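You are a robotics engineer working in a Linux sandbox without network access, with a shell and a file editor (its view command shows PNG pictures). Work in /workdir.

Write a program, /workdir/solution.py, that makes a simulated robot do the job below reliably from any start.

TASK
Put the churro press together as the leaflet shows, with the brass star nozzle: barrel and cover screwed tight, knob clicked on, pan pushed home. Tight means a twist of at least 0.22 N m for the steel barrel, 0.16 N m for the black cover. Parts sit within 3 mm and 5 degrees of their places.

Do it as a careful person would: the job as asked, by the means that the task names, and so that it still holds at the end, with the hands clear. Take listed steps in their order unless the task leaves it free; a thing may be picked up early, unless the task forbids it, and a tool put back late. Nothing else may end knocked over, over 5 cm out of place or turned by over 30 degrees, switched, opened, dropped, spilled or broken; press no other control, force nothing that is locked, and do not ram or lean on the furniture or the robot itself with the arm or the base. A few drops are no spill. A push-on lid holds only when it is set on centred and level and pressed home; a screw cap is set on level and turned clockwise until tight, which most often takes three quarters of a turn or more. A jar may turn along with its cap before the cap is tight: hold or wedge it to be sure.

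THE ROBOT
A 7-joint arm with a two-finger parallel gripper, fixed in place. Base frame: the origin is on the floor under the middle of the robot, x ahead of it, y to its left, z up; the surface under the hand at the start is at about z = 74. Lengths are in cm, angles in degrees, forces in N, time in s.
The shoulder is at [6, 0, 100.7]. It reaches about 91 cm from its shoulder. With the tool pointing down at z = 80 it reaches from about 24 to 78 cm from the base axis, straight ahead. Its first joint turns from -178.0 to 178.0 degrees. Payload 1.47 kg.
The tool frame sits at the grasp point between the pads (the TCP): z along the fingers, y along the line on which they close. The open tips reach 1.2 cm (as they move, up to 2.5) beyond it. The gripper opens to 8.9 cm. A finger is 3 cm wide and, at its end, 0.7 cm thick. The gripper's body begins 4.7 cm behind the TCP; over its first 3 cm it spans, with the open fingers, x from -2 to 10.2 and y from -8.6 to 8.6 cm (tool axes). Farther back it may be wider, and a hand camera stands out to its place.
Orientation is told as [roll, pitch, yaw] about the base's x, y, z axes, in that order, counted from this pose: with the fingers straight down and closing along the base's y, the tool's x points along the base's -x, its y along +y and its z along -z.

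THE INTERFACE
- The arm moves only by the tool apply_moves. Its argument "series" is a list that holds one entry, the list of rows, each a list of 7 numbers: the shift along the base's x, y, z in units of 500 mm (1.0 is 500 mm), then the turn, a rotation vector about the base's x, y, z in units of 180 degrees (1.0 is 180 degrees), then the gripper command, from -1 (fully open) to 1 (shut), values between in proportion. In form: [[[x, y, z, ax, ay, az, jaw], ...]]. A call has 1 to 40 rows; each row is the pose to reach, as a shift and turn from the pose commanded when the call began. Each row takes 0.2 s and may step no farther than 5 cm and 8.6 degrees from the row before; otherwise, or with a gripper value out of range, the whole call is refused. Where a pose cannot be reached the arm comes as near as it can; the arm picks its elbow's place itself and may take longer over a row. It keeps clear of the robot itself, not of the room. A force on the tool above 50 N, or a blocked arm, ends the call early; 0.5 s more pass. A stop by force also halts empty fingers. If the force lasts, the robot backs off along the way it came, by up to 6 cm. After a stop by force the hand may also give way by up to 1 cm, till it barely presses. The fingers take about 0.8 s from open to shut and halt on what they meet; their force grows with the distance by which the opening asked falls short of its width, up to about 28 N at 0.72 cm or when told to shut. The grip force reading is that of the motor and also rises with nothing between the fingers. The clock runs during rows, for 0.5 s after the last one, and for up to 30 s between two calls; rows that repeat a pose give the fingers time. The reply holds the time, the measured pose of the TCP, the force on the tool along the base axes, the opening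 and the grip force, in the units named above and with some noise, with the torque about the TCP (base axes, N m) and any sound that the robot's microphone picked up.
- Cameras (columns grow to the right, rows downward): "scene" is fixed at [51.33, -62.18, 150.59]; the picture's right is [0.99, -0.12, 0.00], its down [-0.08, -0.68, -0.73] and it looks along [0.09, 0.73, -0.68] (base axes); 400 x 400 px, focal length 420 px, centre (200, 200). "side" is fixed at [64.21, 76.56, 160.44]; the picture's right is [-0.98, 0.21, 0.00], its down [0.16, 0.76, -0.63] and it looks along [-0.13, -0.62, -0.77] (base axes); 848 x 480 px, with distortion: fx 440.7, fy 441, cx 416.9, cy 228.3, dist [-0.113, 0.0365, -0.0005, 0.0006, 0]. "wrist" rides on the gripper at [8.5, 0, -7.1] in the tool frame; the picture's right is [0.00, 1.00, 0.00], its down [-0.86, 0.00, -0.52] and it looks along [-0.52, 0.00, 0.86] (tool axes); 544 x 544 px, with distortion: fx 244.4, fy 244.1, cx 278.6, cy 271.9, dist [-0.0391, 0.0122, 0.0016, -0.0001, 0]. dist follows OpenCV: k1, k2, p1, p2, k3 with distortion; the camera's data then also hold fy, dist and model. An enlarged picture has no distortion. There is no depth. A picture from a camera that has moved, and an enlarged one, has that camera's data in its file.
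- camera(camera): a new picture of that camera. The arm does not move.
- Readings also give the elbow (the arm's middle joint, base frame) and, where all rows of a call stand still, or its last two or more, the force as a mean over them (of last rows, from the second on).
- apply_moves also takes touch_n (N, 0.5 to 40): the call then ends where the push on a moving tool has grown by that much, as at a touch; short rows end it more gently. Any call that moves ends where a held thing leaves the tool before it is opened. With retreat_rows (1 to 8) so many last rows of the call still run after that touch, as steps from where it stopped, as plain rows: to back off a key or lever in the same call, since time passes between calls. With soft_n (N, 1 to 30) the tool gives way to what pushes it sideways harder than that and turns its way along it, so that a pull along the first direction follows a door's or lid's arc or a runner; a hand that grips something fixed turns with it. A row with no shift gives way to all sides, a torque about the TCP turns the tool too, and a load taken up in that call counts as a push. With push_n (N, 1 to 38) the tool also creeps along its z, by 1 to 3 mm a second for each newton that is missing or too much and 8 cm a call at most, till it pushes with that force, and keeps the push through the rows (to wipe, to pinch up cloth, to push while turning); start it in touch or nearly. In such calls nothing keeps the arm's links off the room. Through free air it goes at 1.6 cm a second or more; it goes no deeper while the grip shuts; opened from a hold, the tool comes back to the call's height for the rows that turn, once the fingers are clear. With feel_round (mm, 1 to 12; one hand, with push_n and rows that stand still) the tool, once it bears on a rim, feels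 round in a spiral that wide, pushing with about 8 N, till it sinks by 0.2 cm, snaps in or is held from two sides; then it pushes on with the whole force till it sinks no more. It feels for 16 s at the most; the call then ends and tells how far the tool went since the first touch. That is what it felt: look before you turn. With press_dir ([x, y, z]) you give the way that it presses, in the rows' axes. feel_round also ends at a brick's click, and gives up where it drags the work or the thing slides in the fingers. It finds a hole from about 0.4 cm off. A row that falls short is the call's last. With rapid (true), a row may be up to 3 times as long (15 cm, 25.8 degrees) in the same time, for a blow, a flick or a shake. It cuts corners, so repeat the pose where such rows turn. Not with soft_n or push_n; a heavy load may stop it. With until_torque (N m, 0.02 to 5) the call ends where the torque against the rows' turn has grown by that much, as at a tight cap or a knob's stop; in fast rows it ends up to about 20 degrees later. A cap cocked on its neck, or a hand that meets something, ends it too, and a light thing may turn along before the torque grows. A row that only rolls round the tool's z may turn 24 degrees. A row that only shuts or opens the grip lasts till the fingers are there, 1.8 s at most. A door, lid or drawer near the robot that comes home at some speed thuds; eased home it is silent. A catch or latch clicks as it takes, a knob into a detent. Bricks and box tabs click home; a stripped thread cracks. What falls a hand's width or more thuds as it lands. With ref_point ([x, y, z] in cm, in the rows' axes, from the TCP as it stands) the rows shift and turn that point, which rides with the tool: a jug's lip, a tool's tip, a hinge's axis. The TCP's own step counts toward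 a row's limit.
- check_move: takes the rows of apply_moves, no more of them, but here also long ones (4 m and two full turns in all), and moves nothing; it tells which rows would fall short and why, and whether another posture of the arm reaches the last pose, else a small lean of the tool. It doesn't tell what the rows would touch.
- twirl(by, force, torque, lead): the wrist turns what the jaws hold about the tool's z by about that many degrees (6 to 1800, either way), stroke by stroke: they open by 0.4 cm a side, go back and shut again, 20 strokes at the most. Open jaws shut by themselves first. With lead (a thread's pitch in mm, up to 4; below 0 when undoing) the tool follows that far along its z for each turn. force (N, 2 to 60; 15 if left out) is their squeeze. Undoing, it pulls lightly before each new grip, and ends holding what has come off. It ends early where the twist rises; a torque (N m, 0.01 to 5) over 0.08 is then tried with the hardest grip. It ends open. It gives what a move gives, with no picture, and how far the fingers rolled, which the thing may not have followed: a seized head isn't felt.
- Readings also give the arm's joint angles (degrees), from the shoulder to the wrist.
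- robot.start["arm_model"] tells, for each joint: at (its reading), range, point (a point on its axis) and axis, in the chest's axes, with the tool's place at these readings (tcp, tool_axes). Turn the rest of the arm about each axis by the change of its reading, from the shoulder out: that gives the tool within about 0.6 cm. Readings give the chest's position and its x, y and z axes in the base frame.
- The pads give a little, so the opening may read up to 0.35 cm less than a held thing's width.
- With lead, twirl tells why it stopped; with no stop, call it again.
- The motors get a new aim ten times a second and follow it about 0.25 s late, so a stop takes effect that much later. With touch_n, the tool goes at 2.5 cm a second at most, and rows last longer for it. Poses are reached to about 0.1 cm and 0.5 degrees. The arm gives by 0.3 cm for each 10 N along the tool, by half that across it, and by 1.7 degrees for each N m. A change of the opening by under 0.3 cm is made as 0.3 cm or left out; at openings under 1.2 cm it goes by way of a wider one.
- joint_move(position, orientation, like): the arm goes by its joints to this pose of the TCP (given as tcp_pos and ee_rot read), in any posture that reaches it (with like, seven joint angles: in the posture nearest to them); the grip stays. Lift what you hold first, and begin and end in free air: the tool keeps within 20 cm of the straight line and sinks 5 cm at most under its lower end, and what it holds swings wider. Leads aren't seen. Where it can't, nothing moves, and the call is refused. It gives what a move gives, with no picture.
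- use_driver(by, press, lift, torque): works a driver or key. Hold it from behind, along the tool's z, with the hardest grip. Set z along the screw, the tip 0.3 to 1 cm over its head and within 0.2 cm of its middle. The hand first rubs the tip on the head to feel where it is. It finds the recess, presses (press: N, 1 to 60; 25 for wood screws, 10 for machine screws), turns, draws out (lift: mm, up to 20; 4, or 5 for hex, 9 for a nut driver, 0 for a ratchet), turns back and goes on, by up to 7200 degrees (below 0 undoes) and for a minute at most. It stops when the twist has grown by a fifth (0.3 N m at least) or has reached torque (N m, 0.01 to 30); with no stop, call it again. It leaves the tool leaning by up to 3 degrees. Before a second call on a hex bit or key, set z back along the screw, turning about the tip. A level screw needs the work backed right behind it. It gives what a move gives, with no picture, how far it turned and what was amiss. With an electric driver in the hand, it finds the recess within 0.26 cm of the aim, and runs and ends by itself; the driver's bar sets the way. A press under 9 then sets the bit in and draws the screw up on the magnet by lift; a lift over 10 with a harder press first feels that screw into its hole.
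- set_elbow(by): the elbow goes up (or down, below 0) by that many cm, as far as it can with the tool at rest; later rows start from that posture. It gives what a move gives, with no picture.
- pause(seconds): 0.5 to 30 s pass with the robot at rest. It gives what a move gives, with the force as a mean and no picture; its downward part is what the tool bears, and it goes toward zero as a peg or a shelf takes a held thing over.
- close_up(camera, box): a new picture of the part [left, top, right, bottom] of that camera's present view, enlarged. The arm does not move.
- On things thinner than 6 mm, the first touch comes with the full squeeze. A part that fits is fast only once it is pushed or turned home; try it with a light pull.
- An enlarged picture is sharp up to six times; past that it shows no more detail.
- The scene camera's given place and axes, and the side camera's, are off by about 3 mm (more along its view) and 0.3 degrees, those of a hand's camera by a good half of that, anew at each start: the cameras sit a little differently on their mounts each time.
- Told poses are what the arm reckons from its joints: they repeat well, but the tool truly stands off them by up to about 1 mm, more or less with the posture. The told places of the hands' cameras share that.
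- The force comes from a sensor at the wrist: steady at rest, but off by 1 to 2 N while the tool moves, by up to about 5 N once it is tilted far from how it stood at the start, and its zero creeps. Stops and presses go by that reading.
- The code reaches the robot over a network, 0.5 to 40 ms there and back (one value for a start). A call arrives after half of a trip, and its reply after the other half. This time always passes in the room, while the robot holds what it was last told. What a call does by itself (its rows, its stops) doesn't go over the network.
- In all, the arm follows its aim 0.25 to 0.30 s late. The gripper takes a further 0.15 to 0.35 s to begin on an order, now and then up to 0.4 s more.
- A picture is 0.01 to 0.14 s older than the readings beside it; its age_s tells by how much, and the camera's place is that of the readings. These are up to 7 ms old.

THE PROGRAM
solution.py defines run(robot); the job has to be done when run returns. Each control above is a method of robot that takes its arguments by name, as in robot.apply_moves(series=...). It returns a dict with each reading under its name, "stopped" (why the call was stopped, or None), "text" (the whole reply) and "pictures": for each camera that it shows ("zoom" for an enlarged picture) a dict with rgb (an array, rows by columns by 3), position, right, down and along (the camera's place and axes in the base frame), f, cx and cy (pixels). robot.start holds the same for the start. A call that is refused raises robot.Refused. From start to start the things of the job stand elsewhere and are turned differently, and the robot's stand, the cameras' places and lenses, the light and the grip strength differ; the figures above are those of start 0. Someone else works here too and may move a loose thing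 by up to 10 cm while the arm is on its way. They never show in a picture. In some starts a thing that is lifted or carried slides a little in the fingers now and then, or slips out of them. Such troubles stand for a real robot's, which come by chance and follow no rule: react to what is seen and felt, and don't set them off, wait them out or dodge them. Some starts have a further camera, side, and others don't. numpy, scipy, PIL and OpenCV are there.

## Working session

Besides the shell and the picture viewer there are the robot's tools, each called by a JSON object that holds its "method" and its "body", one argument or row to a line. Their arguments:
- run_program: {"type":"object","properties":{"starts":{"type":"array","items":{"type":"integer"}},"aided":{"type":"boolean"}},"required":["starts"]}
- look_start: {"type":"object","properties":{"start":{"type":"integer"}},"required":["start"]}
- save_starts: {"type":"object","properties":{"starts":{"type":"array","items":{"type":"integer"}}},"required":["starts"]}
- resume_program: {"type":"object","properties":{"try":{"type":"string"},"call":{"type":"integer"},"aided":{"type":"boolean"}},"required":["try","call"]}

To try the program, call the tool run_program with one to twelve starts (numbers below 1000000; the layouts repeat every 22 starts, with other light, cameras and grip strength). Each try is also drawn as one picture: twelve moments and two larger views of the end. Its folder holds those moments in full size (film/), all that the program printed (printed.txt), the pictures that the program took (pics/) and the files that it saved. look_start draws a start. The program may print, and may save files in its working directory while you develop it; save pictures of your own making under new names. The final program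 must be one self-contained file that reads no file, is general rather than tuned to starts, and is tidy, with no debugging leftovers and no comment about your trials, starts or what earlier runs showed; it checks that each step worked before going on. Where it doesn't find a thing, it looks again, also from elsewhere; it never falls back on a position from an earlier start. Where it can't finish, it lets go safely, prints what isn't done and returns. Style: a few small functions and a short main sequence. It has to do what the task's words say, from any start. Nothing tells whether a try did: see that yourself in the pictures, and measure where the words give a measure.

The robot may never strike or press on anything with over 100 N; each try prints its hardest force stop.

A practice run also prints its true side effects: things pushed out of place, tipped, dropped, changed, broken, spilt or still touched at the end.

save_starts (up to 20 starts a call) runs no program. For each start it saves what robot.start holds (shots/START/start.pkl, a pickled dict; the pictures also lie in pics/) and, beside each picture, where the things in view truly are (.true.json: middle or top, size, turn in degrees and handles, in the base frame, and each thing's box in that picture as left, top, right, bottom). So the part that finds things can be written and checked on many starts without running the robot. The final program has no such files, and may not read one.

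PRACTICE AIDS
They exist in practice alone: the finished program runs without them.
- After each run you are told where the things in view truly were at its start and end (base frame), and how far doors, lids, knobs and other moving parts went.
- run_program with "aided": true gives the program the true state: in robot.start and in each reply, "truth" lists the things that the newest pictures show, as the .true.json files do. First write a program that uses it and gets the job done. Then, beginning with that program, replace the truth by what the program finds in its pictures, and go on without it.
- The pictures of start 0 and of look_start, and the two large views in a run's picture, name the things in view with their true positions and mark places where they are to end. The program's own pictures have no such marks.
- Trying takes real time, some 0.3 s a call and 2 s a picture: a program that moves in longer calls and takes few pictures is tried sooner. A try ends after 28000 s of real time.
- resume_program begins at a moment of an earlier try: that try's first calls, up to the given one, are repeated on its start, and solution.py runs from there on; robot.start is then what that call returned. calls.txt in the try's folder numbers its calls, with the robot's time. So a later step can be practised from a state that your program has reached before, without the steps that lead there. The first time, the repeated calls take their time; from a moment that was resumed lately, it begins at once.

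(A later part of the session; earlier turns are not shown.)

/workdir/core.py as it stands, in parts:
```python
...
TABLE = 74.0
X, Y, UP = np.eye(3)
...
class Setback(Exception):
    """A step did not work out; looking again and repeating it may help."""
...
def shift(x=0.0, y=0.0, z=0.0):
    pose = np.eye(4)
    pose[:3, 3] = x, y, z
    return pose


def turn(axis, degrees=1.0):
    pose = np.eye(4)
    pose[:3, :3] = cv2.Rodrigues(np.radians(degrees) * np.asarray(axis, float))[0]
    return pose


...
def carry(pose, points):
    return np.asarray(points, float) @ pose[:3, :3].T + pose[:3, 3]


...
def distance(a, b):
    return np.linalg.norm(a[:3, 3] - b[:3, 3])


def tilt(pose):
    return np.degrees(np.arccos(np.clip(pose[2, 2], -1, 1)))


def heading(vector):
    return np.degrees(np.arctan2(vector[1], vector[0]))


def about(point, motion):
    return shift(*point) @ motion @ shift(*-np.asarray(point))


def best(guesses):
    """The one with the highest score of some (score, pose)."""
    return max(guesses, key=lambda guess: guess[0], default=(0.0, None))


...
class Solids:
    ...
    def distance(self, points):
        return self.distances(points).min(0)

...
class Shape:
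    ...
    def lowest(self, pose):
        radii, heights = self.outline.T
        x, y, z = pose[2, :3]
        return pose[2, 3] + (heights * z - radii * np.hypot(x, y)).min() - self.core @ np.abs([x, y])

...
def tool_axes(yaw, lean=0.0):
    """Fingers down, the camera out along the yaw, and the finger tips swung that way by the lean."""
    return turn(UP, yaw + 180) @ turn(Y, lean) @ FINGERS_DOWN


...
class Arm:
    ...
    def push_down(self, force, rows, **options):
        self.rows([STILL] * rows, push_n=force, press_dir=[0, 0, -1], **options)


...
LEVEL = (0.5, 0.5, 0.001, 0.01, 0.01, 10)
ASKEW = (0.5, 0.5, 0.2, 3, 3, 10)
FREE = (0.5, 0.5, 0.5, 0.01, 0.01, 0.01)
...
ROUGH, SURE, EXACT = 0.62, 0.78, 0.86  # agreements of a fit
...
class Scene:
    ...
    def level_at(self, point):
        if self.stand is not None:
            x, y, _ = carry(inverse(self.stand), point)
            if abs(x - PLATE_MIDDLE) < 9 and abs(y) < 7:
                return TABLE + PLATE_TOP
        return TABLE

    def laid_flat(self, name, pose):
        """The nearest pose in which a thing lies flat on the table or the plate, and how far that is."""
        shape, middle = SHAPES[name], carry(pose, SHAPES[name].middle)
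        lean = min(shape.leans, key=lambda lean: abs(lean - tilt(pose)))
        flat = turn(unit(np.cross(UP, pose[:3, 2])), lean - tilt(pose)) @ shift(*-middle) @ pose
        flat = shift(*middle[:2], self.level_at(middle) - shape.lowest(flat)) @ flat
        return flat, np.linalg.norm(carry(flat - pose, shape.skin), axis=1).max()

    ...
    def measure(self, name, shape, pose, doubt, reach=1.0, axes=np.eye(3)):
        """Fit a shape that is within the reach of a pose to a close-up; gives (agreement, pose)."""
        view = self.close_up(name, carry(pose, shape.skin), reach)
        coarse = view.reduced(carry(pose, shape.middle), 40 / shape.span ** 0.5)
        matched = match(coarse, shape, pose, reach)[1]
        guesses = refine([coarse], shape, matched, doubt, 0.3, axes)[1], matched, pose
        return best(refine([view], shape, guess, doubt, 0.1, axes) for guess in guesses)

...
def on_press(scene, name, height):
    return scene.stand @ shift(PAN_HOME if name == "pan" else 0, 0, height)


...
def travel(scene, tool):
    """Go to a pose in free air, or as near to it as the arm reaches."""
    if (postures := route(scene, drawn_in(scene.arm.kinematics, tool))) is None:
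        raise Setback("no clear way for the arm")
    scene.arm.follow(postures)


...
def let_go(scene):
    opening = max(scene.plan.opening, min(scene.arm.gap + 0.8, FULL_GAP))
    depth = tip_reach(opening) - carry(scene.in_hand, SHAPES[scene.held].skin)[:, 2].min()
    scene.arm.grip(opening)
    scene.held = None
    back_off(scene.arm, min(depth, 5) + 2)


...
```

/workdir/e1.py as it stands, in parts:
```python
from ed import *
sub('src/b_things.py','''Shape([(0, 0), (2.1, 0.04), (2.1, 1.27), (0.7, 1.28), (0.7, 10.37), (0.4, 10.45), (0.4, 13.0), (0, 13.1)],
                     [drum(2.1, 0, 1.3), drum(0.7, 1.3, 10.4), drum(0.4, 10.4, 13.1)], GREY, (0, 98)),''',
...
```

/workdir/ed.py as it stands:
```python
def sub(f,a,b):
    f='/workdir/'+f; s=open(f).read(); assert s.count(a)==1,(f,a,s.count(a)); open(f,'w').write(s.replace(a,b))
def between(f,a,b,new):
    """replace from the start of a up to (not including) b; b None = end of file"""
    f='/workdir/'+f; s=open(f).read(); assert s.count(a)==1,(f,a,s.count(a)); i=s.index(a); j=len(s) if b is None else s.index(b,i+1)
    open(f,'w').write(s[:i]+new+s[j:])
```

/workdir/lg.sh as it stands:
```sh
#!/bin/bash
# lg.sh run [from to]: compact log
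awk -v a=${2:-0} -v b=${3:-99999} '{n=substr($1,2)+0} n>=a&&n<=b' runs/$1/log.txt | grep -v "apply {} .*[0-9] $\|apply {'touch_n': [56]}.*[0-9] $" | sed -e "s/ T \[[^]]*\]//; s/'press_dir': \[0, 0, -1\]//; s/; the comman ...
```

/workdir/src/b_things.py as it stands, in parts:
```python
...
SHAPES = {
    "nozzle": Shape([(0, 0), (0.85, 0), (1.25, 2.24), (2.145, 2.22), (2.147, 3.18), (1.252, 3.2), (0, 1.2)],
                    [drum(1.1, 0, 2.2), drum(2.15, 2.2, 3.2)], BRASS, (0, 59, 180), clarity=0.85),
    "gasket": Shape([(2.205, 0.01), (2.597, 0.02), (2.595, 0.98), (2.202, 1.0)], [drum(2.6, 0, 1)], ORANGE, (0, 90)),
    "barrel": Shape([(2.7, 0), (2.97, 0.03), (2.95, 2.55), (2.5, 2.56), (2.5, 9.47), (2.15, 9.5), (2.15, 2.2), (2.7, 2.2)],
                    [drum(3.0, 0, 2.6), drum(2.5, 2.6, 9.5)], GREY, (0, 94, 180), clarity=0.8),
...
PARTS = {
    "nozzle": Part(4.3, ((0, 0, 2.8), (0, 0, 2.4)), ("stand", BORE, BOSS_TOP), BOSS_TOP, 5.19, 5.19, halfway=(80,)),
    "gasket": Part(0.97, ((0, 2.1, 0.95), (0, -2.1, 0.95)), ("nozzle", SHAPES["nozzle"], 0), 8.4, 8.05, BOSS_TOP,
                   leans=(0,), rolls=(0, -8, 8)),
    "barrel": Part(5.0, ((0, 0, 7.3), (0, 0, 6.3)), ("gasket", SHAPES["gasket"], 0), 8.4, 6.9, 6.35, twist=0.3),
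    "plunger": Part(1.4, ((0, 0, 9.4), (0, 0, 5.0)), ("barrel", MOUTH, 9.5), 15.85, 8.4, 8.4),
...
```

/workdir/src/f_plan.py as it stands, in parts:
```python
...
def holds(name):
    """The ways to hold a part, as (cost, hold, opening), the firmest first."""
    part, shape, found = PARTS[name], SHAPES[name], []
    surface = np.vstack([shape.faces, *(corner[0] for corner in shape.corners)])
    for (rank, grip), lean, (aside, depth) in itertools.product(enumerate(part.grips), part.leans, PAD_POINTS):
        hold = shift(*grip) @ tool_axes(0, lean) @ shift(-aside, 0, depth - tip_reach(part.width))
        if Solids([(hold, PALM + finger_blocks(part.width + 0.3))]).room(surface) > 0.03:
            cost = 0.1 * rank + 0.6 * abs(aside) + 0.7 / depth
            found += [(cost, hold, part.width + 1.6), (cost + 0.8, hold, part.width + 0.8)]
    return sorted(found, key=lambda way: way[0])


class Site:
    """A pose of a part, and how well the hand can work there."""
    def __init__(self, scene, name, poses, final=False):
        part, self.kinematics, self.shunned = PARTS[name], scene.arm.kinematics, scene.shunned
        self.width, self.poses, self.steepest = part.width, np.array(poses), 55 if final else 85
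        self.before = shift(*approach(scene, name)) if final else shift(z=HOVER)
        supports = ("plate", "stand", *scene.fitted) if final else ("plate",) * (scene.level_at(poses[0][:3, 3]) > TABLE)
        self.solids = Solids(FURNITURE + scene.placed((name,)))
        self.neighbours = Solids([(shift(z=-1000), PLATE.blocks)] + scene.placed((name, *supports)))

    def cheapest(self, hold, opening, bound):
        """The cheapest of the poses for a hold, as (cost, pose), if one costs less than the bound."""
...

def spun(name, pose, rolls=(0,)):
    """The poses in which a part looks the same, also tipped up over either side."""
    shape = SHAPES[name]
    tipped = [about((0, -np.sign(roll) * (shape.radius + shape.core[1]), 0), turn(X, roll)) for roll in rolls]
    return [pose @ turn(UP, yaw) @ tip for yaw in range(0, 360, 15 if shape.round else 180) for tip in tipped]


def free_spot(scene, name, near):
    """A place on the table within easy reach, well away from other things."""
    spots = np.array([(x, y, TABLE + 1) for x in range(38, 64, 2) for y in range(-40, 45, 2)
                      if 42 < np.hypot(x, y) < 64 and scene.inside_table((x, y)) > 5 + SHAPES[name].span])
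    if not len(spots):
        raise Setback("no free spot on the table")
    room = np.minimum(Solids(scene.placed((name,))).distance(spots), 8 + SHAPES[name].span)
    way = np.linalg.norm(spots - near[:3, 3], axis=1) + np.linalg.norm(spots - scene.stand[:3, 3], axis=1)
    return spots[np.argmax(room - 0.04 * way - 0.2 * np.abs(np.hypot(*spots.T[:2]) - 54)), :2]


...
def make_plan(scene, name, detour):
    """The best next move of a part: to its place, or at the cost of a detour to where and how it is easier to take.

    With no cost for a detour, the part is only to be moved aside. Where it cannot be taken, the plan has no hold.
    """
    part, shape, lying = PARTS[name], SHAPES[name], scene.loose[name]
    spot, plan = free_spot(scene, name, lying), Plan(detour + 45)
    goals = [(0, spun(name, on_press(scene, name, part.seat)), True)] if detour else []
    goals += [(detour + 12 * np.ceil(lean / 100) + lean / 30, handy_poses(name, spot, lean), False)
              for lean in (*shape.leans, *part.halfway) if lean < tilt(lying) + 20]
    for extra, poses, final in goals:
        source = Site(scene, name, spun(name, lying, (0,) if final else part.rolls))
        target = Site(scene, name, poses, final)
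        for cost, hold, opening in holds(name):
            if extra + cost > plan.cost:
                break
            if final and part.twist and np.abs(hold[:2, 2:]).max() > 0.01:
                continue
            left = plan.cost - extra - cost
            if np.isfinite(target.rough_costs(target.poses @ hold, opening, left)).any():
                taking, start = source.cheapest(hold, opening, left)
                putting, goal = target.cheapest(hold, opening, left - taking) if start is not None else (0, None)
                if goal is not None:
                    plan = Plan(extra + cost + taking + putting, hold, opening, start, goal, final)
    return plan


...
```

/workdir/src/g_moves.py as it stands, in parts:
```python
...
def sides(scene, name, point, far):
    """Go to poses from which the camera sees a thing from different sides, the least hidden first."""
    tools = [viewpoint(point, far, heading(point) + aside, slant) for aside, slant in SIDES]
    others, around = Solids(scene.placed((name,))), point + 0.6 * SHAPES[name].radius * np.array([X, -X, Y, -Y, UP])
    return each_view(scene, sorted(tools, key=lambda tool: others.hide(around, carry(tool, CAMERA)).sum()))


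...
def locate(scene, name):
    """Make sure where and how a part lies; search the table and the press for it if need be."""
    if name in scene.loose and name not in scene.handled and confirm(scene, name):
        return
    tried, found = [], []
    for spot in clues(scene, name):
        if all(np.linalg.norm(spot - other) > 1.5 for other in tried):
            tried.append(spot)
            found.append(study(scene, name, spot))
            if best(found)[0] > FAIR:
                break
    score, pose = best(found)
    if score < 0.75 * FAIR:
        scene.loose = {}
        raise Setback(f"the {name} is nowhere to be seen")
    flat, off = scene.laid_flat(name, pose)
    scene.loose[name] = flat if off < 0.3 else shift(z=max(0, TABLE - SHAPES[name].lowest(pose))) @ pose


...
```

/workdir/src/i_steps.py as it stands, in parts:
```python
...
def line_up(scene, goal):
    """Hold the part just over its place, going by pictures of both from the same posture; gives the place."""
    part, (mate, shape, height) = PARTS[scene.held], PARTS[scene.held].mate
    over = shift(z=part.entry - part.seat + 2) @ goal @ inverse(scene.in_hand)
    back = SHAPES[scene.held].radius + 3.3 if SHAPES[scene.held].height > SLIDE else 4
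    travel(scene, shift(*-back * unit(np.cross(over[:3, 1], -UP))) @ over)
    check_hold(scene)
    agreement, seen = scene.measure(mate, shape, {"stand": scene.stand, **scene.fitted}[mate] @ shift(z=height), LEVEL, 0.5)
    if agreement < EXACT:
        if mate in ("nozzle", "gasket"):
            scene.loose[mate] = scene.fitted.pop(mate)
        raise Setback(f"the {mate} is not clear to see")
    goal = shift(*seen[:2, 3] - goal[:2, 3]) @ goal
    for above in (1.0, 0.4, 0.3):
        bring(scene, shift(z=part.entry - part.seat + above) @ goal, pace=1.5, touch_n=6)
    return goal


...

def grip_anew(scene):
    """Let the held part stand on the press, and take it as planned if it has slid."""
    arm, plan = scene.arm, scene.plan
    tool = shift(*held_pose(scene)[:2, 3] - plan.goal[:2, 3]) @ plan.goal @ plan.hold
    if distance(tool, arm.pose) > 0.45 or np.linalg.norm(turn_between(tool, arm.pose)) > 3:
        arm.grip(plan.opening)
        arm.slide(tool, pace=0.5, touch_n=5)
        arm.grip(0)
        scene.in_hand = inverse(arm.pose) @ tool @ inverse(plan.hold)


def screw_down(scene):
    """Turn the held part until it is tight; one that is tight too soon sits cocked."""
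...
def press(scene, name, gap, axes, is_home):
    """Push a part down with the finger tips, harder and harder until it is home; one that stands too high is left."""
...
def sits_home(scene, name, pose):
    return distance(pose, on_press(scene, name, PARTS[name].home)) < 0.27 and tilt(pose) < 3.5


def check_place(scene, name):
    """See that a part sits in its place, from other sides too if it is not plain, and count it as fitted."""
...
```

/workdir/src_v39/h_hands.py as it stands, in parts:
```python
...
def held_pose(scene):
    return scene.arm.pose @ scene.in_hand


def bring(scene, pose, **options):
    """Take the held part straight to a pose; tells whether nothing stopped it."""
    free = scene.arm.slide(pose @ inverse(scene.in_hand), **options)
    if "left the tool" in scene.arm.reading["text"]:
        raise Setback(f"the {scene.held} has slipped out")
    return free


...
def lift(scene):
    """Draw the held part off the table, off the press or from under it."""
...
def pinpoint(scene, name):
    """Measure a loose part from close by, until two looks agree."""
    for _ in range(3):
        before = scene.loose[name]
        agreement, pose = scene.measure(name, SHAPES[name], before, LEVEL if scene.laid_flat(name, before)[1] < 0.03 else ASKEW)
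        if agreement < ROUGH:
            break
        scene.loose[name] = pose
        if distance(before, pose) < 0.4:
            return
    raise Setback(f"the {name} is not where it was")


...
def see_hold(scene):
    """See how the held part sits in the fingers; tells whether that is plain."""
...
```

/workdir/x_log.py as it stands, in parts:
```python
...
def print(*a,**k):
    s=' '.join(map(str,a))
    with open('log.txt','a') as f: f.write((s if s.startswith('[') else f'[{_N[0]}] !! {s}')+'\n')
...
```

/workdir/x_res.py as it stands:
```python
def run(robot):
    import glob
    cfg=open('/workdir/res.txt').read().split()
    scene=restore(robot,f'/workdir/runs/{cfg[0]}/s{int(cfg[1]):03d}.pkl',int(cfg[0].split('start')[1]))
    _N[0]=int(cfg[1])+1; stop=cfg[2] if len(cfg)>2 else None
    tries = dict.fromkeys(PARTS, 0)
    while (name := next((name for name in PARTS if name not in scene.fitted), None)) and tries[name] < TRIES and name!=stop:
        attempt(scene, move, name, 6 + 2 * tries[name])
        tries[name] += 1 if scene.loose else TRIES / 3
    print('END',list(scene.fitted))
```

```bash
cd /workdir && ./lg.sh 041_start30 296 345 | grep -v POSTURE; awk '{n=substr($1,2)+0} n>=307&&n<=313' runs/041_start30/log.txt | cut -c1-150; echo; ./lg.sh 041_start36 60 135 | grep -v POSTURE; echo; ./lg.sh 041_start33 198 235 | grep -v POSTURE;  echo; ./lg.sh 041_start34 125 185 | grep -v POSTURE
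```

```text
[296] measure cover 1.04 at [71.07 14.86 88.84] d [0.03 0. 0.09] turn [ 0. 0.07 -0.01]
[296] == move disc cpu 168 t 705.1
[303] inspect disc 0.54 mid [55.32 25.31 74.7 ] tilt 0 moved [0.39 0.3 0. ] was 0
[303] PLAN disc cost 1.8 final True from [55.32 25.31 74. ] tilt 0 pick[lean 0 cam -15] put[lean 0 cam 15] goal [71.05 14.86 92.9 ] tcp [ 0. -0. 2.38] open 7.0
[307] measure disc 1.06 at [55.32 25.28 74. ] d [ 0. -0.02 0. ] turn [ 0. 0. -0.19]
[313] !! Setback: the fingers missed the disc.
[314] pause {'seconds': 1.5} [55.34 25.26 80.39] F [ 1.1 -0.3 -0.3] gap 6.97 0.1 
[314] == move disc cpu 169 t 728.2
[318] search disc False [(0.6, 53.0, 32.0), (0.6, 53.0, 32.0)]
[318] STOCK {'disc': (53.5, 32.0, 0, 0.6)}
[329] STUDY disc 0.03 spot [55.32 25.28 74.7 ] mid [59.13 22.14 77.86] tilt 76 low 1.08 off 1.52 views 3
[333] search disc False [(0.65, 53.0, 32.0)]
[307]   measure disc  1.06 at [55.32 25.28 74.  ] d [ 0.   -0.02  0.  ] turn [ 0.    0.   -0.19]
[308] apply {'touch_n': 5} [55.3  25.3  78.26] F [ 1.  -0.5  0.3] T [0.05 0.14 0.01] gap 6.97 0.0 
[309] apply {'touch_n': 5} [55.26 25.31 76.91] F [ 1.2 -0.8  0.3] T [0.11 0.16 0.  ] gap 6.97 0.1 
[310] apply {'touch_n': 5} [55.37 25.24 76.38] F [ 0.8 -0.4  0. ] T [0.06 0.11 0.01] gap 6.97 0.0 
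[311] apply {} [55.37 25.26 76.4 ] F [ 0.8 -0.7  0.3] T [0.13 0.1  0.  ] gap 0.0 15.9 
[312] apply {} [55.33 25.24 76.39] F [ 1.2 -0.2  0.1] T [0.03 0.18 0.01] gap 6.97 0.1 
[313] !! Setback: the fingers missed the disc.

[72] STUDY nozzle 0.60 spot [44. 32. 75.6] mid [44.03 32.06 75.53] tilt 2 low -0.09 off 0.14 views 3
[72] PLAN nozzle cost 1.7 final True from [44.03 32.06 74. ] tilt 0 pick[lean 0 cam 30] put[lean 0 cam 15] goal [66.08 9.88 79.19] tcp [ 0. -0. 4.74] open 5.9
[77] measure nozzle 1.14 at [44.04 32.06 74. ] d [ 0.02 -0. -0. ] turn [ 0. -0. 0.01]
[82] apply {'touch_n': 15} [44.08 32.09 81.78] F [ 0.2 0. -1.1] gap 4.28 27.5 
[82] == fit nozzle cpu 42 t 141.4
[83] joint {} [44.13 32.13 91.03] F [0.2 0.1 0.1] gap 0.23 2.6 stopped: the held thing left the tool
[83] !! Setback: the arm was stopped on its way: the held thing left the tool
[84] pause {'seconds': 1.5} [44.13 32.13 91. ] F [ 0.1 0.2 -0.2] gap 0.0 15.7 
[84] == move nozzle cpu 42 t 144.8
[87] search nozzle False [(0.39, 44.0, 34.0)]
[91] search nozzle False [(0.52, 44.0, 34.0)]
[91] STOCK {'nozzle': (43.7, 34.2, 59, 0.58)}
[102] STUDY nozzle 0.51 spot [43.65 34.21 75.55] mid [43.63 34.16 75.43] tilt 59 low -0.12 off 0.12 views 3
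[102] PLAN nozzle cost 5.8 final True from [44.07 32.86 74.73] tilt 59 pick[lean 39 cam 107] put[lean 20 cam -15] goal [66.08 9.88 79.19] tcp [-1.2 0. 4.64] open 5.9
[108] measure nozzle 1.17 at [44.14 32.88 74.69] d [ 0.04 0.01 -0.04] 
[113] apply {'touch_n': 15} [42.96 36.04 81.13] F [-0.1 0.5 0. ] gap 3.2 0.0 the held thing left the tool
[113] !! Setback: the nozzle has slipped out.
[114] pause {'seconds': 1.5} [42.96 36.03 81.12] F [ 0.2 0.8 -0.1] gap 0.0 22.6 
[114] == move nozzle cpu 51 t 188.2
[118] search nozzle False [(0.4, 43.0, 35.0)]
[122] search nozzle False [(0.51, 43.0, 35.0)]
[122] STOCK {'nozzle': (43.4, 35.1, 59, 0.57)}
[133] STUDY nozzle 0.51 spot [43.34 35.12 75.55] mid [43.3 35.08 75.45] tilt 59 low -0.10 off 0.12 views 3
[133] PLAN nozzle cost 6.4 final True from [43.69 33.77 74.73] tilt 59 pick[lean 39 cam 106] put[lean 20 cam 45] goal [66.08 9.88 79.19] tcp [ 0.21 -0. 5.15] open 5.9

[200] measure plunger 1.05 at [66.23 10.03 82.51] d [ 0.04 -0.04 0.11] turn [-0.11 0.24 -0.01]
[200] == move cover cpu 52 t 411.4
[206] inspect cover 0.48 mid [65.84 -5.05 74.85] tilt 0 moved [-0.13 -0.01 0. ] was 0
[206] PLAN cover cost 1.7 final True from [65.84 -5.05 74. ] tilt 0 pick[lean 0 cam -0] put[lean 0 cam 15] goal [66.22 10.08 89.35] tcp [ 0. -0. 2.3] open 7.4
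[210] measure cover 0.28 at [65.82 -5.05 74. ] d [-0.01 0. -0. ] turn [ 0. -0. 0.01]
[210] !! Setback: the cover is not where it was.
[211] pause {'seconds': 1.5} [65.78 -5.03 80.37] F [ 0.1 -0.3 -0.5] gap 7.4 0.1 
[211] == move cover cpu 53 t 424.9
[215] search cover False [(0.54, 64.0, -11.0), (0.54, 64.0, -11.0)]
[215] STOCK {'cover': (64.4, -10.5, 0, 0.54)}
[226] STUDY cover 0.06 spot [65.84 -5.05 74.85] mid [65.49 -8.69 78.17] tilt 112 low 1.18 off 2.08 views 3
[229] search cover False [(0.5, 64.0, -11.0), (0.33, 43.0, 38.0)]

[132] measure barrel held 1.08 at [42.01 34.14 77.78] d [-0.1 -0.12 0.14] turn [0.44 0.07 0.19]
[133] apply {'touch_n': 4} [41.36 33.43 81.73] F [ 0.5 -0.1 -2. ] gap 4.96 26.8 
[134] apply {'touch_n': 3} [41.48 33.44 80.88] F [0.2 0.1 0. ] gap 4.96 27.7 TOUCH
[136] == move barrel cpu 39 t 220.8
[156] STUDY barrel 0.42 spot [42. 34. 78.75] mid [42.04 33.97 78.58] tilt 0 low -0.18 off 0.18 views 3
[156] PLAN barrel cost 0.7 final True from [42.04 33.97 74. ] tilt 0 pick[lean 0 cam 45] put[lean 0 cam -0] goal [66.02 0.03 80.9 ] tcp [ 0. -0. 8.09] open 6.6
[160] measure barrel 0.29 at [41.38 34.52 74. ] d [-0.67 0.55 0. ] turn [ 0. -0. -0.]
[160] !! Setback: the barrel is not where it was.
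[161] pause {'seconds': 1.5} [42. 33.93 88.3 ] F [ 0.2 0.1 -0.6] gap 6.6 0.0 
[161] == move barrel cpu 47 t 258.1
[165] search barrel False [(0.55, 37.0, 42.0), (0.55, 37.0, 42.0)]
[165] STOCK {'barrel': (36.6, 41.7, 0, 0.55)}
[176] STUDY barrel 0.01 spot [42.04 33.97 78.75] mid [42.11 36.08 78.62] tilt 105 low 1.00 off 2.81 views 3
[179] search barrel False [(0.53, 37.0, 42.0), (0.2, 35.0, 43.0)]
```

```bash
cd /workdir && python3 - <<'E'
from ed import *
sub('src/b_things.py','((0, 2.1, 0.95), (0, -2.1, 0.95))','((0, 2.1, 0.75), (0, -2.1, 0.75))')
sub('src/f_plan.py','''    """The ways to hold a part, as (cost, hold, opening), the firmest first."""''','''    """The ways to hold a part, as (cost, grip, hold, opening), the firmest first."""''')
sub('src/f_plan.py','''[(cost, hold, part.width + 1.6), (cost + 0.8, hold, part.width + 0.8)]''','''[(cost, grip, hold, part.width + 1.6), (cost + 0.8, grip, hold, part.width + 0.8)]''')
between('src/f_plan.py','def spun(','def free_spot','''def spun(name, pose):
    """The poses in which a part looks the same."""
    return [pose @ turn(UP, yaw) for yaw in range(0, 360, 15 if SHAPES[name].round else 180)]


''')
sub('src/f_plan.py','''        source = Site(scene, name, spun(name, lying, (0,) if final else part.rolls))
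        target = Site(scene, name, poses, final)
        for cost, hold, opening in holds(name):''','''        sources = {grip: Site(scene, name, [pose @ about(grip, turn(X, roll)) for pose in spun(name, lying)
                                            for roll in ((0,) if final else part.rolls)]) for grip in part.grips}
        target = Site(scene, name, poses, final)
        for cost, grip, hold, opening in holds(name):''')
sub('src/f_plan.py','source.cheapest(hold','sources[grip].cheapest(hold')
sub('src/h_hands.py','''    """Measure a loose part from close by, until two looks agree."""
    for _ in range(3):
        before = scene.loose[name]
        agreement, pose = scene.measure(name, SHAPES[name], before, LEVEL if scene.laid_flat(name, before)[1] < 0.03 else ASKEW)
''','''    """Measure a loose part from close by, until two looks agree; the gasket is so low that its very height counts."""
    flat = name != "gasket" and scene.laid_flat(name, scene.loose[name])[1] < 0.03
    for _ in range(3):
        before = scene.loose[name]
        agreement, pose = scene.measure(name, SHAPES[name], before, LEVEL if flat else ASKEW)
''')
between('src/i_steps.py','    agreement, seen = scene.measure(mate','def grip_anew','''    known = {"stand": scene.stand, **scene.fitted}[mate] @ shift(z=height)
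    agreement, seen = scene.measure(mate, shape, known, FREE, 0.5)
    if agreement < EXACT or abs(seen - known)[2, 3] > 0.25:
        if mate in ("nozzle", "gasket"):
            scene.loose[mate] = scene.fitted.pop(mate)
        raise Setback(f"the {mate} is not clear to see")
    goal = shift(*(seen - known)[:3, 3]) @ goal
    for above in (1.0, 0.4, 0.3):
        bring(scene, shift(z=part.entry - part.seat + above) @ goal, pace=1.5, touch_n=6)
    return goal


def set_on(scene, goal):
    """Lower the held part onto the press, feeling round where it is caught."""
    name = scene.held
    for _ in range(4):
        place = line_up(scene, goal)
        bring(scene, shift(z=-0.6) @ place, pace=0.2, touch_n=4)
        for allowed in (-1 if PARTS[name].twist else 0.15, 0.25):
            if held_pose(scene)[2, 3] > place[2, 3] + allowed:
                scene.arm.push_down(6, 3, feel_round=3)
        if name == "gasket" or held_pose(scene)[2, 3] > place[2, 3] + 0.25:
            plain = see_hold(scene) and tilt(held_pose(scene)) < 3.5
        else:
            plain = True
        x, y, z = (held_pose(scene) - place)[:3, 3]
        if plain and z < 0.25 and np.hypot(x, y) < 0.35 and scene.arm.gap > 0.3:
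            return
        lift(scene)
    raise Setback(f"the {name} does not go on")


''')
E
sed -n '/^def sits_home/,/^def attempt/p' src/i_steps.py
```

```text
def sits_home(scene, name, pose):
    return distance(pose, on_press(scene, name, PARTS[name].home)) < 0.27 and tilt(pose) < 3.5


def check_place(scene, name):
    """See that a part sits in its place, from other sides too if it is not plain, and count it as fitted."""
    home = scene.loose[name] = on_press(scene, name, PARTS[name].home)
    for _ in itertools.chain([None], itertools.islice(sides(scene, name, carry(home, SHAPES[name].middle), 25), 4)):
        agreement, seen = scene.measure(name, SHAPES[name], home, ASKEW, 0.5)
        if agreement > EXACT and sits_home(scene, name, seen):
            scene.fitted[name] = scene.loose.pop(name)
            return
    raise Setback(f"the {name} is not in its place")


def fit(scene, plan):
    """Put the held part in its place and make it fast."""
    arm, name = scene.arm, scene.held
    arm.clicked = False
    (slide_in if name == "pan" else set_on)(scene, plan.goal)
    if PARTS[name].twist:
        grip_anew(scene)
        screw_down(scene)
    scene.loose[name] = held_pose(scene)
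    let_go(scene)
    if name == "gasket":
        press(scene, name, 3.8, tool_axes(heading(np.cross(arm.pose[:3, 1], -UP))), lambda left: left < 0.15)
    if name == "knob":
        press(scene, name, 0.0, shift(*-arm.pose[:3, 3]) @ arm.pose, lambda left: arm.clicked)
    check_place(scene, name)


# ---------------------------------------------------------------- the job

TRIES = 15  # moves for one part; a search in vain uses up a third of them


def move(scene, name, detour):
    """Take a part once: to its place if that can be done, else to a better spot on the table."""
    if not scene.loose:
        survey(scene)
    locate(scene, name)
    if name in ("nozzle", "gasket") and sits_home(scene, name, scene.loose[name]):
        check_place(scene, name)
    elif (plan := make_plan(scene, name, detour)).hold is None:
        nudge(scene, name)
    else:
        take(scene, name, plan)
        if plan.final:
            fit(scene, plan)
        else:
            set_down(scene, plan.goal)


def attempt(scene, step, *arguments):
```

```bash
cd /workdir && python3 - <<'E'
from ed import *
between('src/i_steps.py','def set_on','def grip_anew','''def is_on(pose, place):
    """Whether a part has come down on its place, centred and level."""
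    x, y, z = (pose - place)[:3, 3]
    return np.hypot(x, y) < 0.35 and -1 < z < 0.25 and tilt(pose) < 3.5


def set_on(scene, goal):
    """Lower the held part onto the press, feeling round where it is caught; the gasket may tip in the fingers."""
    name = scene.held
    for _ in range(4):
        place = line_up(scene, goal)
        bring(scene, shift(z=-0.6) @ place, pace=0.2, touch_n=4)
        for allowed in (-1 if PARTS[name].twist else 0.15, 0.25):
            if held_pose(scene)[2, 3] > place[2, 3] + allowed:
                scene.arm.push_down(6, 3, feel_round=3)
        plain = name != "gasket" and is_on(held_pose(scene), place) or see_hold(scene)
        if plain and is_on(held_pose(scene), place) and scene.arm.gap > 0.3:
            return
        lift(scene)
    raise Setback(f"the {name} does not go on")


''')
between('src/i_steps.py','def sits_home','def check_place','')
sub('src/i_steps.py','''agreement > EXACT and sits_home(scene, name, seen):''','''agreement > EXACT and distance(seen, home) < 0.27 and tilt(seen) < 3.5:''')
between('src/i_steps.py','def fit(','# ------','''def finish(scene, name):
    """Press home a part that has been set on, if it is a push fit, and check it."""
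    arm = scene.arm
    if name == "gasket":
        press(scene, name, 3.8, tool_axes(heading(np.cross(arm.pose[:3, 1], -UP))), lambda left: left < 0.15)
    if name == "knob":
        press(scene, name, 0.0, shift(*-arm.pose[:3, 3]) @ arm.pose, lambda left: arm.clicked)
    check_place(scene, name)


def fit(scene, plan):
    """Put the held part in its place and make it fast."""
    name, scene.arm.clicked = scene.held, False
    (slide_in if name == "pan" else set_on)(scene, plan.goal)
    if PARTS[name].twist:
        grip_anew(scene)
        screw_down(scene)
    scene.loose[name] = held_pose(scene)
    let_go(scene)
    finish(scene, name)


''')
sub('src/i_steps.py','''    if name in ("nozzle", "gasket") and sits_home(scene, name, scene.loose[name]):
        check_place(scene, name)
''','''    if name in ("nozzle", "gasket") and is_on(scene.loose[name], on_press(scene, name, PARTS[name].seat)):
        travel(scene, on_press(scene, name, 14) @ tool_axes(0))
        finish(scene, name)
''')
E
echo "041_start32 57 barrel" > res.txt; ./build.sh x_log.py x_res.py
```

```text
(no output)
```

{"method": "resume_program", "body": {
  "try": "041_start32",
  "call": 57
}}

```text
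start 32: the program ran to its end; ended at 218 s after 81 calls; force stops 0; side effects: none; picture: runs/044_start32/film.png
truly, at the start (base frame, cm): brass star nozzle middle [55.5, 11.0, 76.2], turned 86.0 degrees; orange gasket middle [72.4, 36.3, 74.5], turned 148.0 degrees; white plunger middle [65.3, -4.4, 80.5], turned 19.0 degrees; wooden palm disc middle [71.9, -20.8, 74.7], turned 170.0 degrees; steel drip pan middle [54.1, -15.2, 74.9], turned -16.0 degrees; steel barrel middle [63.8, 49.0, 76.8], turned -165.0 degrees; black cover middle [45.6, 0.7, 74.8], turned 17.0 degrees; red knob middle [47.1, 10.2, 75.1], turned 38.0 degrees; plain steel nozzle middle [58.0, 28.2, 76.0], turned -90.0 degrees
truly, at the end (base frame, cm): brass star nozzle middle [66.1, 10.0, 80.8], turned 86.0 degrees; orange gasket middle [66.2, 9.9, 81.9], turned 57.0 degrees; white plunger middle [65.3, -4.4, 80.5], turned 19.0 degrees; wooden palm disc middle [71.9, -20.8, 74.7], turned 170.0 degrees; steel drip pan middle [54.1, -15.2, 74.9], turned -16.0 degrees; steel barrel middle [63.8, 49.0, 76.8], turned -165.0 degrees; black cover middle [45.6, 0.7, 74.8], turned 17.0 degrees; red knob middle [47.1, 10.2, 75.1], turned 38.0 degrees; plain steel nozzle middle [58.0, 28.2, 76.0], turned -90.0 degrees; leaflet middle [91.8, 16.6, 87.3], turned -87.0 degrees; nozzle block middle [58.0, 32.0, 75.3], turned -90.0 degrees
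[138] END ['nozzle', 'gasket']
```

```bash
cd /workdir && ./lg.sh 044_start32 | grep -v POSTURE; echo "041_start32 210 barrel" > res.txt
```

```text
[1] pause {'seconds': 0.5} [66. 10.06 86.49] F [-0.5 -0.2 -0.2] gap 5.88 0.1 
[58] == move gasket cpu 0 t 98.8
[67] inspect gasket 0.50 mid [72.03 36.51 74.49] tilt 0 moved [-0.15 0.1 -0. ] was 0
[67] PLAN gasket cost 10.0 final False from [72.11 36.51 74.29] tilt 8 pick[lean 8 cam 90] put[lean 0 cam 36] goal [44. 32. 73.99] tcp [0. 2.1 3.01] open 2.6
[74] measure gasket 1.03 at [72.12 36.45 73.81] d [ 0.1 -0.07 -0.18] turn [0.3 0.09 0.01]
[79] apply {'touch_n': 15} [69.72 36.4 79.82] F [-0.5 0. -0.4] gap 0.96 28.1 
[86] measure gasket held 0.76 at [43.8 32.1 77.96] d [-0.05 -0.17 0.04] turn [ 4.75 -2.93 0. ]
[87] SLID? gasket 1.04 d [-0.1 -0.2 0.24] turn [ 7.21 -0.04 -0.01]
[88] apply {'touch_n': 4} [42.74 33.9 77.87] F [-0.5 0.1 -0.1] gap 0.96 28.0 
[89] apply {'touch_n': 3} [42.78 33.89 76.9 ] F [-0.1 -0.1 -0.1] gap 0.96 27.7 TOUCH
[91] == move gasket cpu 2 t 139.4
[104] STUDY gasket 0.80 spot [44. 32. 74.49] mid [44.04 31.99 74.26] tilt 0 low -0.23 off 0.23 views 3
[104] PLAN gasket cost 3.0 final True from [44.04 31.99 73.99] tilt 0 pick[lean 0 cam 45] put[lean 0 cam 15] goal [65.81 10.22 82.05] tcp [0. 2.1 3.01] open 2.6
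[109] measure gasket 1.07 at [43.99 31.99 73.87] d [-0.05 0. -0.12] turn [ 0.07 -0.24 0. ]
[114] apply {'touch_n': 15} [42.5 33.53 79.84] F [-0.5 0. -0.4] gap 0.84 28.1 
[114] == fit gasket cpu 10 t 175.9
[119] measure gasket held 1.01 at [61.67 9.28 84.39] d [-0.24 -0.13 -0. ] turn [ 0.09 -0.41 0. ]
[120] measure nozzle 1.06 at [65.86 10.21 79.1 ] d [ 0.05 -0.02 -0.09] 
[124] apply {'touch_n': 4} [65.54 12.2 85.2 ] F [-0.3 -0.1 0.3] gap 0.84 27.9 TOUCH
[125] apply {'push_n': 6, , 'feel_round': 3} [65.39 12.1 84.77] F [-0.1 0.3 1.3] gap 0.84 27.8 went: [-0.16, -0.1, -0.41] | SANK
[126] measure gasket held 1.00 at [65.61 10.1 81.93] d [-0. 0. -0.08] turn [-2.45 -0.92 -0. ]
[126] set_on foot [-0.2 -0.12 7.93]
[131] apply {'touch_n': 3} [65.82 10.2 85.35] F [-0.7 -0.4 1.1] gap 3.84 0.0 TOUCH
[132] apply {'push_n': 10, } [65.96 10.21 85.18] F [-3.2 -1.3 9.6] gap 3.87 1.1 
[133] apply {'push_n': 20, } [66.02 10.22 85.02] F [-7.9 -1.4 19.4] gap 3.87 3.6 
[134] apply {'push_n': 30, } [66.05 10.22 84.62] F [-13.6 -2.9 30.2] gap 3.99 6.6 
[135] apply {} [65.82 10.25 85.56] F [-0.4 0. 0. ] gap 2.85 0.1 the held thing left the tool
[138] measure gasket 1.04 at [65.93 10.18 81.24] d [ 0.12 -0.04 -0.15] turn [-0.1 -0.61 0.01]
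[138] !! END ['nozzle', 'gasket']
```

{"method": "resume_program", "body": {
  "try": "041_start32",
  "call": 210
}}

```text
start 32: the program ran to its end; ended at 765 s after 202 calls; force stops 0; side effects: none; picture: runs/045_start32/film.png
truly, at the start (base frame, cm): brass star nozzle middle [55.5, 11.0, 76.2], turned 86.0 degrees; orange gasket middle [72.4, 36.3, 74.5], turned 148.0 degrees; white plunger middle [65.3, -4.4, 80.5], turned 19.0 degrees; wooden palm disc middle [71.9, -20.8, 74.7], turned 170.0 degrees; steel drip pan middle [54.1, -15.2, 74.9], turned -16.0 degrees; steel barrel middle [63.8, 49.0, 76.8], turned -165.0 degrees; black cover middle [45.6, 0.7, 74.8], turned 17.0 degrees; red knob middle [47.1, 10.2, 75.1], turned 38.0 degrees; plain steel nozzle middle [58.0, 28.2, 76.0], turned -90.0 degrees
truly, at the end (base frame, cm): brass star nozzle middle [66.0, 9.9, 80.8], turned 89.0 degrees; orange gasket middle [65.9, 10.0, 82.3], turned 123.0 degrees; white plunger middle [65.3, -4.4, 80.5], turned 19.0 degrees; wooden palm disc middle [71.9, -20.8, 74.7], turned 170.0 degrees; steel drip pan middle [54.1, -15.2, 74.9], turned -16.0 degrees; steel barrel middle [63.8, 49.0, 76.8], turned -165.0 degrees; black cover middle [45.6, 0.7, 74.8], turned 17.0 degrees; red knob middle [47.1, 10.2, 75.1], turned 38.0 degrees; plain steel nozzle middle [58.0, 28.2, 76.0], turned -90.0 degrees; leaflet middle [91.8, 16.6, 87.3], turned -87.0 degrees; nozzle block middle [58.0, 32.0, 75.3], turned -90.0 degrees
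[227] Setback: no way to get at the gasket.
[312] Setback: no way to get at the gasket.
[411] Setback: no way to get at the gasket.
[412] END ['nozzle']
```

```bash
cd /workdir && ./lg.sh 045_start32 | grep -v POSTURE
```

```text
[1] pause {'seconds': 0.5} [65.7 9.9 88.79] F [-0.6 -0.4 -0.1] gap 6.0 0.1 
[211] == move gasket cpu 0 t 342.9
[227] STUDY gasket 0.73 spot [65.62 10.48 82.32] mid [65.75 10.22 82.07] tilt 10 low 7.15 off 7.44 views 3
[227] PLAN gasket NONE
[227] PUSH gasket None
[227] !! Setback: no way to get at the gasket.
[228] pause {'seconds': 1.5} [ 67.04 14.24 101.71] F [-0.5 -0.5 0.1] gap 8.88 0.1 
[228] == move gasket cpu 10 t 370.5
[239] search gasket False [(0.37, 59.0, 28.0), (0.37, 59.0, 28.0)]
[239] search gasket False [(0.39, 72.0, -21.0), (0.24, 61.0, 29.0)]
[239] search gasket False [(0.4, 72.0, -21.0), (0.3, 58.0, 30.0)]
[239] search gasket False [(0.37, 59.0, 28.0), (0.37, 59.0, 28.0)]
[239] search gasket False [(0.24, 61.0, 29.0), (0.23, 61.0, 36.0)]
[239] search gasket False [(0.3, 58.0, 30.0), (0.26, 57.0, 28.0)]
[239] search gasket False []
[239] search gasket False []
[239] search gasket False []
[239] STOCK {'gasket': None, 'barrel': (63.6, 49.1, 94, 0.53), 'plunger': (65.1, -4.2, 0, 0.68), 'cover': (45.5, 0.9, 0, 0.68), 'disc': (71.8, -20.7, 0, 0.7), 'knob': (47.0, 1
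[251] search gasket False [(0.37, 59.0, 28.0), (0.37, 59.0, 28.0)]
[251] search gasket False [(0.39, 72.0, -21.0), (0.24, 61.0, 29.0)]
[251] search gasket False [(0.4, 72.0, -21.0), (0.3, 58.0, 30.0)]
[251] search gasket False [(0.35, 72.0, -21.0), (0.35, 72.0, -21.0)]
[251] search gasket False [(0.33, 58.0, 28.0), (0.31, 57.0, 27.0)]
[251] search gasket False [(0.38, 72.0, -21.0), (0.34, 59.0, 30.0)]
[251] search gasket False [(0.37, 59.0, 28.0), (0.37, 59.0, 28.0)]
[251] search gasket False [(0.24, 61.0, 29.0), (0.23, 61.0, 36.0)]
[251] search gasket False [(0.3, 58.0, 30.0), (0.26, 57.0, 28.0)]
[251] search gasket False []
[251] search gasket False [(0.33, 58.0, 28.0), (0.31, 57.0, 27.0)]
[251] search gasket False [(0.34, 59.0, 30.0), (0.34, 59.0, 30.0)]
[251] search gasket False []
[251] search gasket False []
[251] search gasket False []
[251] search gasket False []
[251] search gasket False []
[251] search gasket False []
[251] STOCK {'gasket': None, 'barrel': (63.6, 49.0, 94, 0.54), 'plunger': (65.1, -4.2, 0, 0.68), 'cover': (45.6, 0.8, 0, 0.57), 'disc': (71.9, -20.5, 0, 0.72), 'knob': (47.0, 
[262] search gasket False [(0.37, 59.0, 28.0), (0.37, 59.0, 28.0)]
[262] search gasket False [(0.39, 72.0, -21.0), (0.24, 61.0, 29.0)]
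[262] search gasket False [(0.4, 72.0, -21.0), (0.3, 58.0, 30.0)]
[262] search gasket False [(0.35, 72.0, -21.0), (0.35, 72.0, -21.0)]
[262] search gasket False [(0.33, 58.0, 28.0), (0.31, 57.0, 27.0)]
[262] search gasket False [(0.38, 72.0, -21.0), (0.34, 59.0, 30.0)]
[262] search gasket False [(0.39, 72.0, -21.0), (0.39, 72.0, -21.0)]
[262] search gasket False [(0.4, 72.0, -21.0), (0.4, 72.0, -21.0)]
[262] search gasket False [(0.33, 59.0, 27.0), (0.33, 59.0, 27.0)]
[262] search gasket False [(0.37, 59.0, 28.0), (0.37, 59.0, 28.0)]
[262] search gasket False [(0.24, 61.0, 29.0), (0.23, 61.0, 36.0)]
[262] search gasket False [(0.3, 58.0, 30.0), (0.26, 57.0, 28.0)]
[262] search gasket False []
[262] search gasket False [(0.33, 58.0, 28.0), (0.31, 57.0, 27.0)]
[262] search gasket False [(0.34, 59.0, 30.0), (0.34, 59.0, 30.0)]
[262] search gasket False [(0.35, 58.0, 30.0), (0.35, 58.0, 30.0)]
[262] search gasket False [(0.08, 47.0, 11.0)]
[262] search gasket False [(0.33, 59.0, 27.0), (0.33, 59.0, 27.0)]
[262] search gasket False []
[262] search gasket False []
[262] search gasket False []
[262] search gasket False []
[262] search gasket False []
[262] search gasket False []
[262] search gasket False []
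[262] search gasket False []
[262] search gasket False []
[262] STOCK {'gasket': None, 'barrel': (63.7, 49.1, 94, 0.53), 'plunger': (65.1, -4.2, 0, 0.68), 'cover': (45.5, 0.9, 0, 0.57), 'disc': (71.9, -20.5, 0, 0.72), 'knob': (47.0, 
[265] search gasket False []
[265] search gasket True [(0.08, 55.0, 28.0), (0.08, 59.0, 35.0)]
[268] search gasket False []
[268] search gasket True [(0.0, 68.0, 2.0)]
[272] search gasket False []
[272] search gasket True [(0.14, 60.0, 37.0), (0.13, 60.0, 28.0)]
[276] search gasket False []
[276] search gasket True [(0.09, 61.0, 35.0)]
[280] search gasket False []
[280] search gasket True [(0.1, 57.0, 36.0)]
[285] search gasket False []
[285] search gasket True [(0.13, 69.0, 10.0), (0.07, 86.0, 6.0)]
[289] search gasket False []
[289] search gasket True []
[292] search gasket False []
[292] search gasket True [(0.18, 53.0, 8.0), (0.17, 53.0, 8.0)]
[296] search gasket False []
[296] search gasket True [(0.12, 69.0, 18.0)]
[301] search gasket False []
[301] STOCK {'gasket': None}
[312] STUDY gasket 0.74 spot [65.81 10.22 82.55] mid [65.76 10.22 82.07] tilt 10 low 7.15 off 7.44 views 3
[312] PLAN gasket NONE
[312] PUSH gasket None
[312] !! Setback: no way to get at the gasket.
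[313] pause {'seconds': 1.5} [ 67.23 13.95 102. ] F [ 0. -1. -0.4] gap 8.88 0.1 
[313] == move gasket cpu 122 t 558.6
[324] search gasket False [(0.37, 59.0, 28.0), (0.37, 59.0, 28.0)]
[324] search gasket False [(0.34, 72.0, -21.0), (0.25, 61.0, 35.0)]
[324] search gasket False [(0.41, 72.0, -21.0), (0.31, 58.0, 30.0)]
[324] search gasket False [(0.37, 59.0, 28.0), (0.37, 59.0, 28.0)]
[324] search gasket False [(0.25, 61.0, 35.0), (0.22, 58.0, 38.0)]
[324] search gasket False [(0.31, 58.0, 30.0), (0.27, 55.0, 26.0)]
[324] search gasket False []
[324] search gasket False []
[324] search gasket False []
[324] STOCK {'gasket': None, 'barrel': (63.6, 49.1, 94, 0.52), 'plunger': (65.0, -4.1, 0, 0.68), 'cover': (45.5, 0.9, 0, 0.7), 'disc': (71.7, -20.6, 0, 0.72), 'knob': (47.0, 1
[336] search gasket False [(0.37, 59.0, 28.0), (0.37, 59.0, 28.0)]
[336] search gasket False [(0.34, 72.0, -21.0), (0.25, 61.0, 35.0)]
[336] search gasket False [(0.41, 72.0, -21.0), (0.31, 58.0, 30.0)]
[336] search gasket False [(0.34, 72.0, -21.0), (0.34, 72.0, -21.0)]
[336] search gasket False [(0.32, 57.0, 27.0), (0.25, 60.0, 37.0)]
[336] search gasket False [(0.39, 72.0, -21.0), (0.34, 59.0, 30.0)]
[336] search gasket False [(0.37, 59.0, 28.0), (0.37, 59.0, 28.0)]
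[336] search gasket False [(0.25, 61.0, 35.0), (0.22, 58.0, 38.0)]
[336] search gasket False [(0.31, 58.0, 30.0), (0.27, 55.0, 26.0)]
[336] search gasket False [(0.19, 59.0, 26.0)]
[336] search gasket False [(0.32, 57.0, 27.0), (0.25, 60.0, 37.0)]
[336] search gasket False [(0.34, 59.0, 30.0), (0.34, 59.0, 30.0)]
[336] search gasket False []
[336] search gasket False []
[336] search gasket False []
[336] search gasket False []
[336] search gasket False []
[336] search gasket False [(0.01, 71.0, 9.0)]
[336] STOCK {'gasket': None, 'barrel': (63.7, 49.0, 94, 0.54), 'plunger': (65.2, -4.2, 0, 0.68), 'cover': (45.5, 0.9, 0, 0.56), 'disc': (71.9, -20.5, 0, 0.73), 'knob': (47.0, 
[347] search gasket False [(0.37, 59.0, 28.0), (0.37, 59.0, 28.0)]
[347] search gasket False [(0.34, 72.0, -21.0), (0.25, 61.0, 35.0)]
[347] search gasket False [(0.41, 72.0, -21.0), (0.31, 58.0, 30.0)]
[347] search gasket False [(0.34, 72.0, -21.0), (0.34, 72.0, -21.0)]
[347] search gasket False [(0.32, 57.0, 27.0), (0.25, 60.0, 37.0)]
[347] search gasket False [(0.39, 72.0, -21.0), (0.34, 59.0, 30.0)]
[347] search gasket False [(0.38, 72.0, -21.0), (0.38, 72.0, -21.0)]
[347] search gasket False [(0.39, 72.0, -21.0), (0.39, 72.0, -21.0)]
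[347] search gasket False [(0.33, 59.0, 27.0), (0.33, 59.0, 27.0)]
[347] search gasket False [(0.37, 59.0, 28.0), (0.37, 59.0, 28.0)]
[347] search gasket False [(0.25, 61.0, 35.0), (0.22, 58.0, 38.0)]
[347] search gasket False [(0.31, 58.0, 30.0), (0.27, 55.0, 26.0)]
[347] search gasket False [(0.19, 59.0, 26.0)]
[347] search gasket False [(0.32, 57.0, 27.0), (0.25, 60.0, 37.0)]
[347] search gasket False [(0.34, 59.0, 30.0), (0.34, 59.0, 30.0)]
[347] search gasket False [(0.36, 58.0, 30.0), (0.35, 58.0, 30.0)]
[347] search gasket False [(0.06, 47.0, 10.0)]
[347] search gasket False [(0.33, 59.0, 27.0), (0.33, 59.0, 27.0)]
[347] search gasket False []
[347] search gasket False []
[347] search gasket False []
[347] search gasket False []
[347] search gasket False []
[347] search gasket False [(0.01, 71.0, 9.0)]
[347] search gasket False []
[347] search gasket False []
[347] search gasket False []
[347] STOCK {'gasket': None, 'barrel': (63.7, 49.0, 94, 0.53), 'plunger': (65.2, -4.3, 0, 0.68), 'cover': (45.4, 0.9, 0, 0.55), 'disc': (71.7, -20.6, 0, 0.73), 'knob': (47.0, 
[350] search gasket False []
[350] search gasket True [(0.08, 59.0, 34.0), (0.08, 55.0, 28.0)]
[353] search gasket False []
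[353] search gasket True []
[357] search gasket False []
[357] search gasket True [(0.14, 60.0, 28.0), (0.13, 60.0, 37.0)]
[361] search gasket False []
[361] search gasket True [(0.21, 67.0, 5.0), (0.08, 58.0, 36.0)]
[365] search gasket False []
[365] search gasket True [(0.1, 57.0, 36.0)]
[370] search gasket False []
[370] search gasket True [(0.31, 69.0, 10.0), (0.08, 86.0, 6.0)]
[375] search gasket False []
[375] STOCK {'gasket': None}
[383] STUDY gasket 0.21 spot [69.29 9.96 77.2 ] mid [65.86 10.28 80.63] tilt 27 low 5.04 off 6.75 views 3
[388] search gasket False []
[388] search gasket True []
[391] search gasket False []
[391] search gasket True [(0.22, 53.0, 5.0), (0.17, 53.0, 8.0)]
[395] search gasket False []
[395] search gasket True [(0.09, 74.0, -23.0)]
[400] search gasket False []
[400] STOCK {'gasket': None}
[411] STUDY gasket 0.72 spot [65.81 10.22 82.55] mid [65.75 10.22 82.07] tilt 10 low 7.16 off 7.42 views 3
[411] PLAN gasket NONE
[411] PUSH gasket None
[411] !! Setback: no way to get at the gasket.
[412] pause {'seconds': 1.5} [ 67.31 13.96 101.96] F [-0.2 -0.5 0. ] gap 8.88 0.0 
[412] !! END ['nozzle']
```

```bash
cd /workdir && python3 - <<'E'
from ed import *
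sub('src/f_plan.py','''        supports = ("plate", "stand", *scene.fitted) if final else ("plate",) * (scene.level_at(poses[0][:3, 3]) > TABLE)
''','''        supports = ["plate"] * (scene.level_at(poses[0][:3, 3]) > TABLE)
        supports += ["stand", *scene.fitted] * (final or SHAPES[name].lowest(poses[0]) > TABLE + 4)
''')
sub('src/g_moves.py','''    flat, off = scene.laid_flat(name, pose)
    scene.loose[name] = flat if off < 0.3 else shift(z=max(0, TABLE - SHAPES[name].lowest(pose))) @ pose
''','''    if scene.laid_flat(name, pose)[1] > 0.3:
        for _ in itertools.islice(sides(scene, name, carry(pose, SHAPES[name].middle), 17), 1):
            pose = best([(SURE, pose), scene.measure(name, SHAPES[name], pose, ASKEW, 0.5)])[1]
    flat, off = scene.laid_flat(name, pose)
    scene.loose[name] = flat if off < 0.3 else shift(z=max(0, TABLE - SHAPES[name].lowest(pose))) @ pose
''')
E
sed -i 's/| grep -v "apply {} /| grep -v "  search \\|POSTURE\\|apply {} /' lg.sh; ./build.sh x_log.py x_res.py; python3 -c "
import numpy as np
print(['a']*(np.float64(1)>0))"
```

```text
Traceback (most recent call last):
  File "<string>", line 3, in <module>
    print(['a']*(np.float64(1)>0))
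          ~~~~~^^~~~~~~~~~~~~~~~~
TypeError: can't multiply sequence by non-int of type 'numpy.bool'
```

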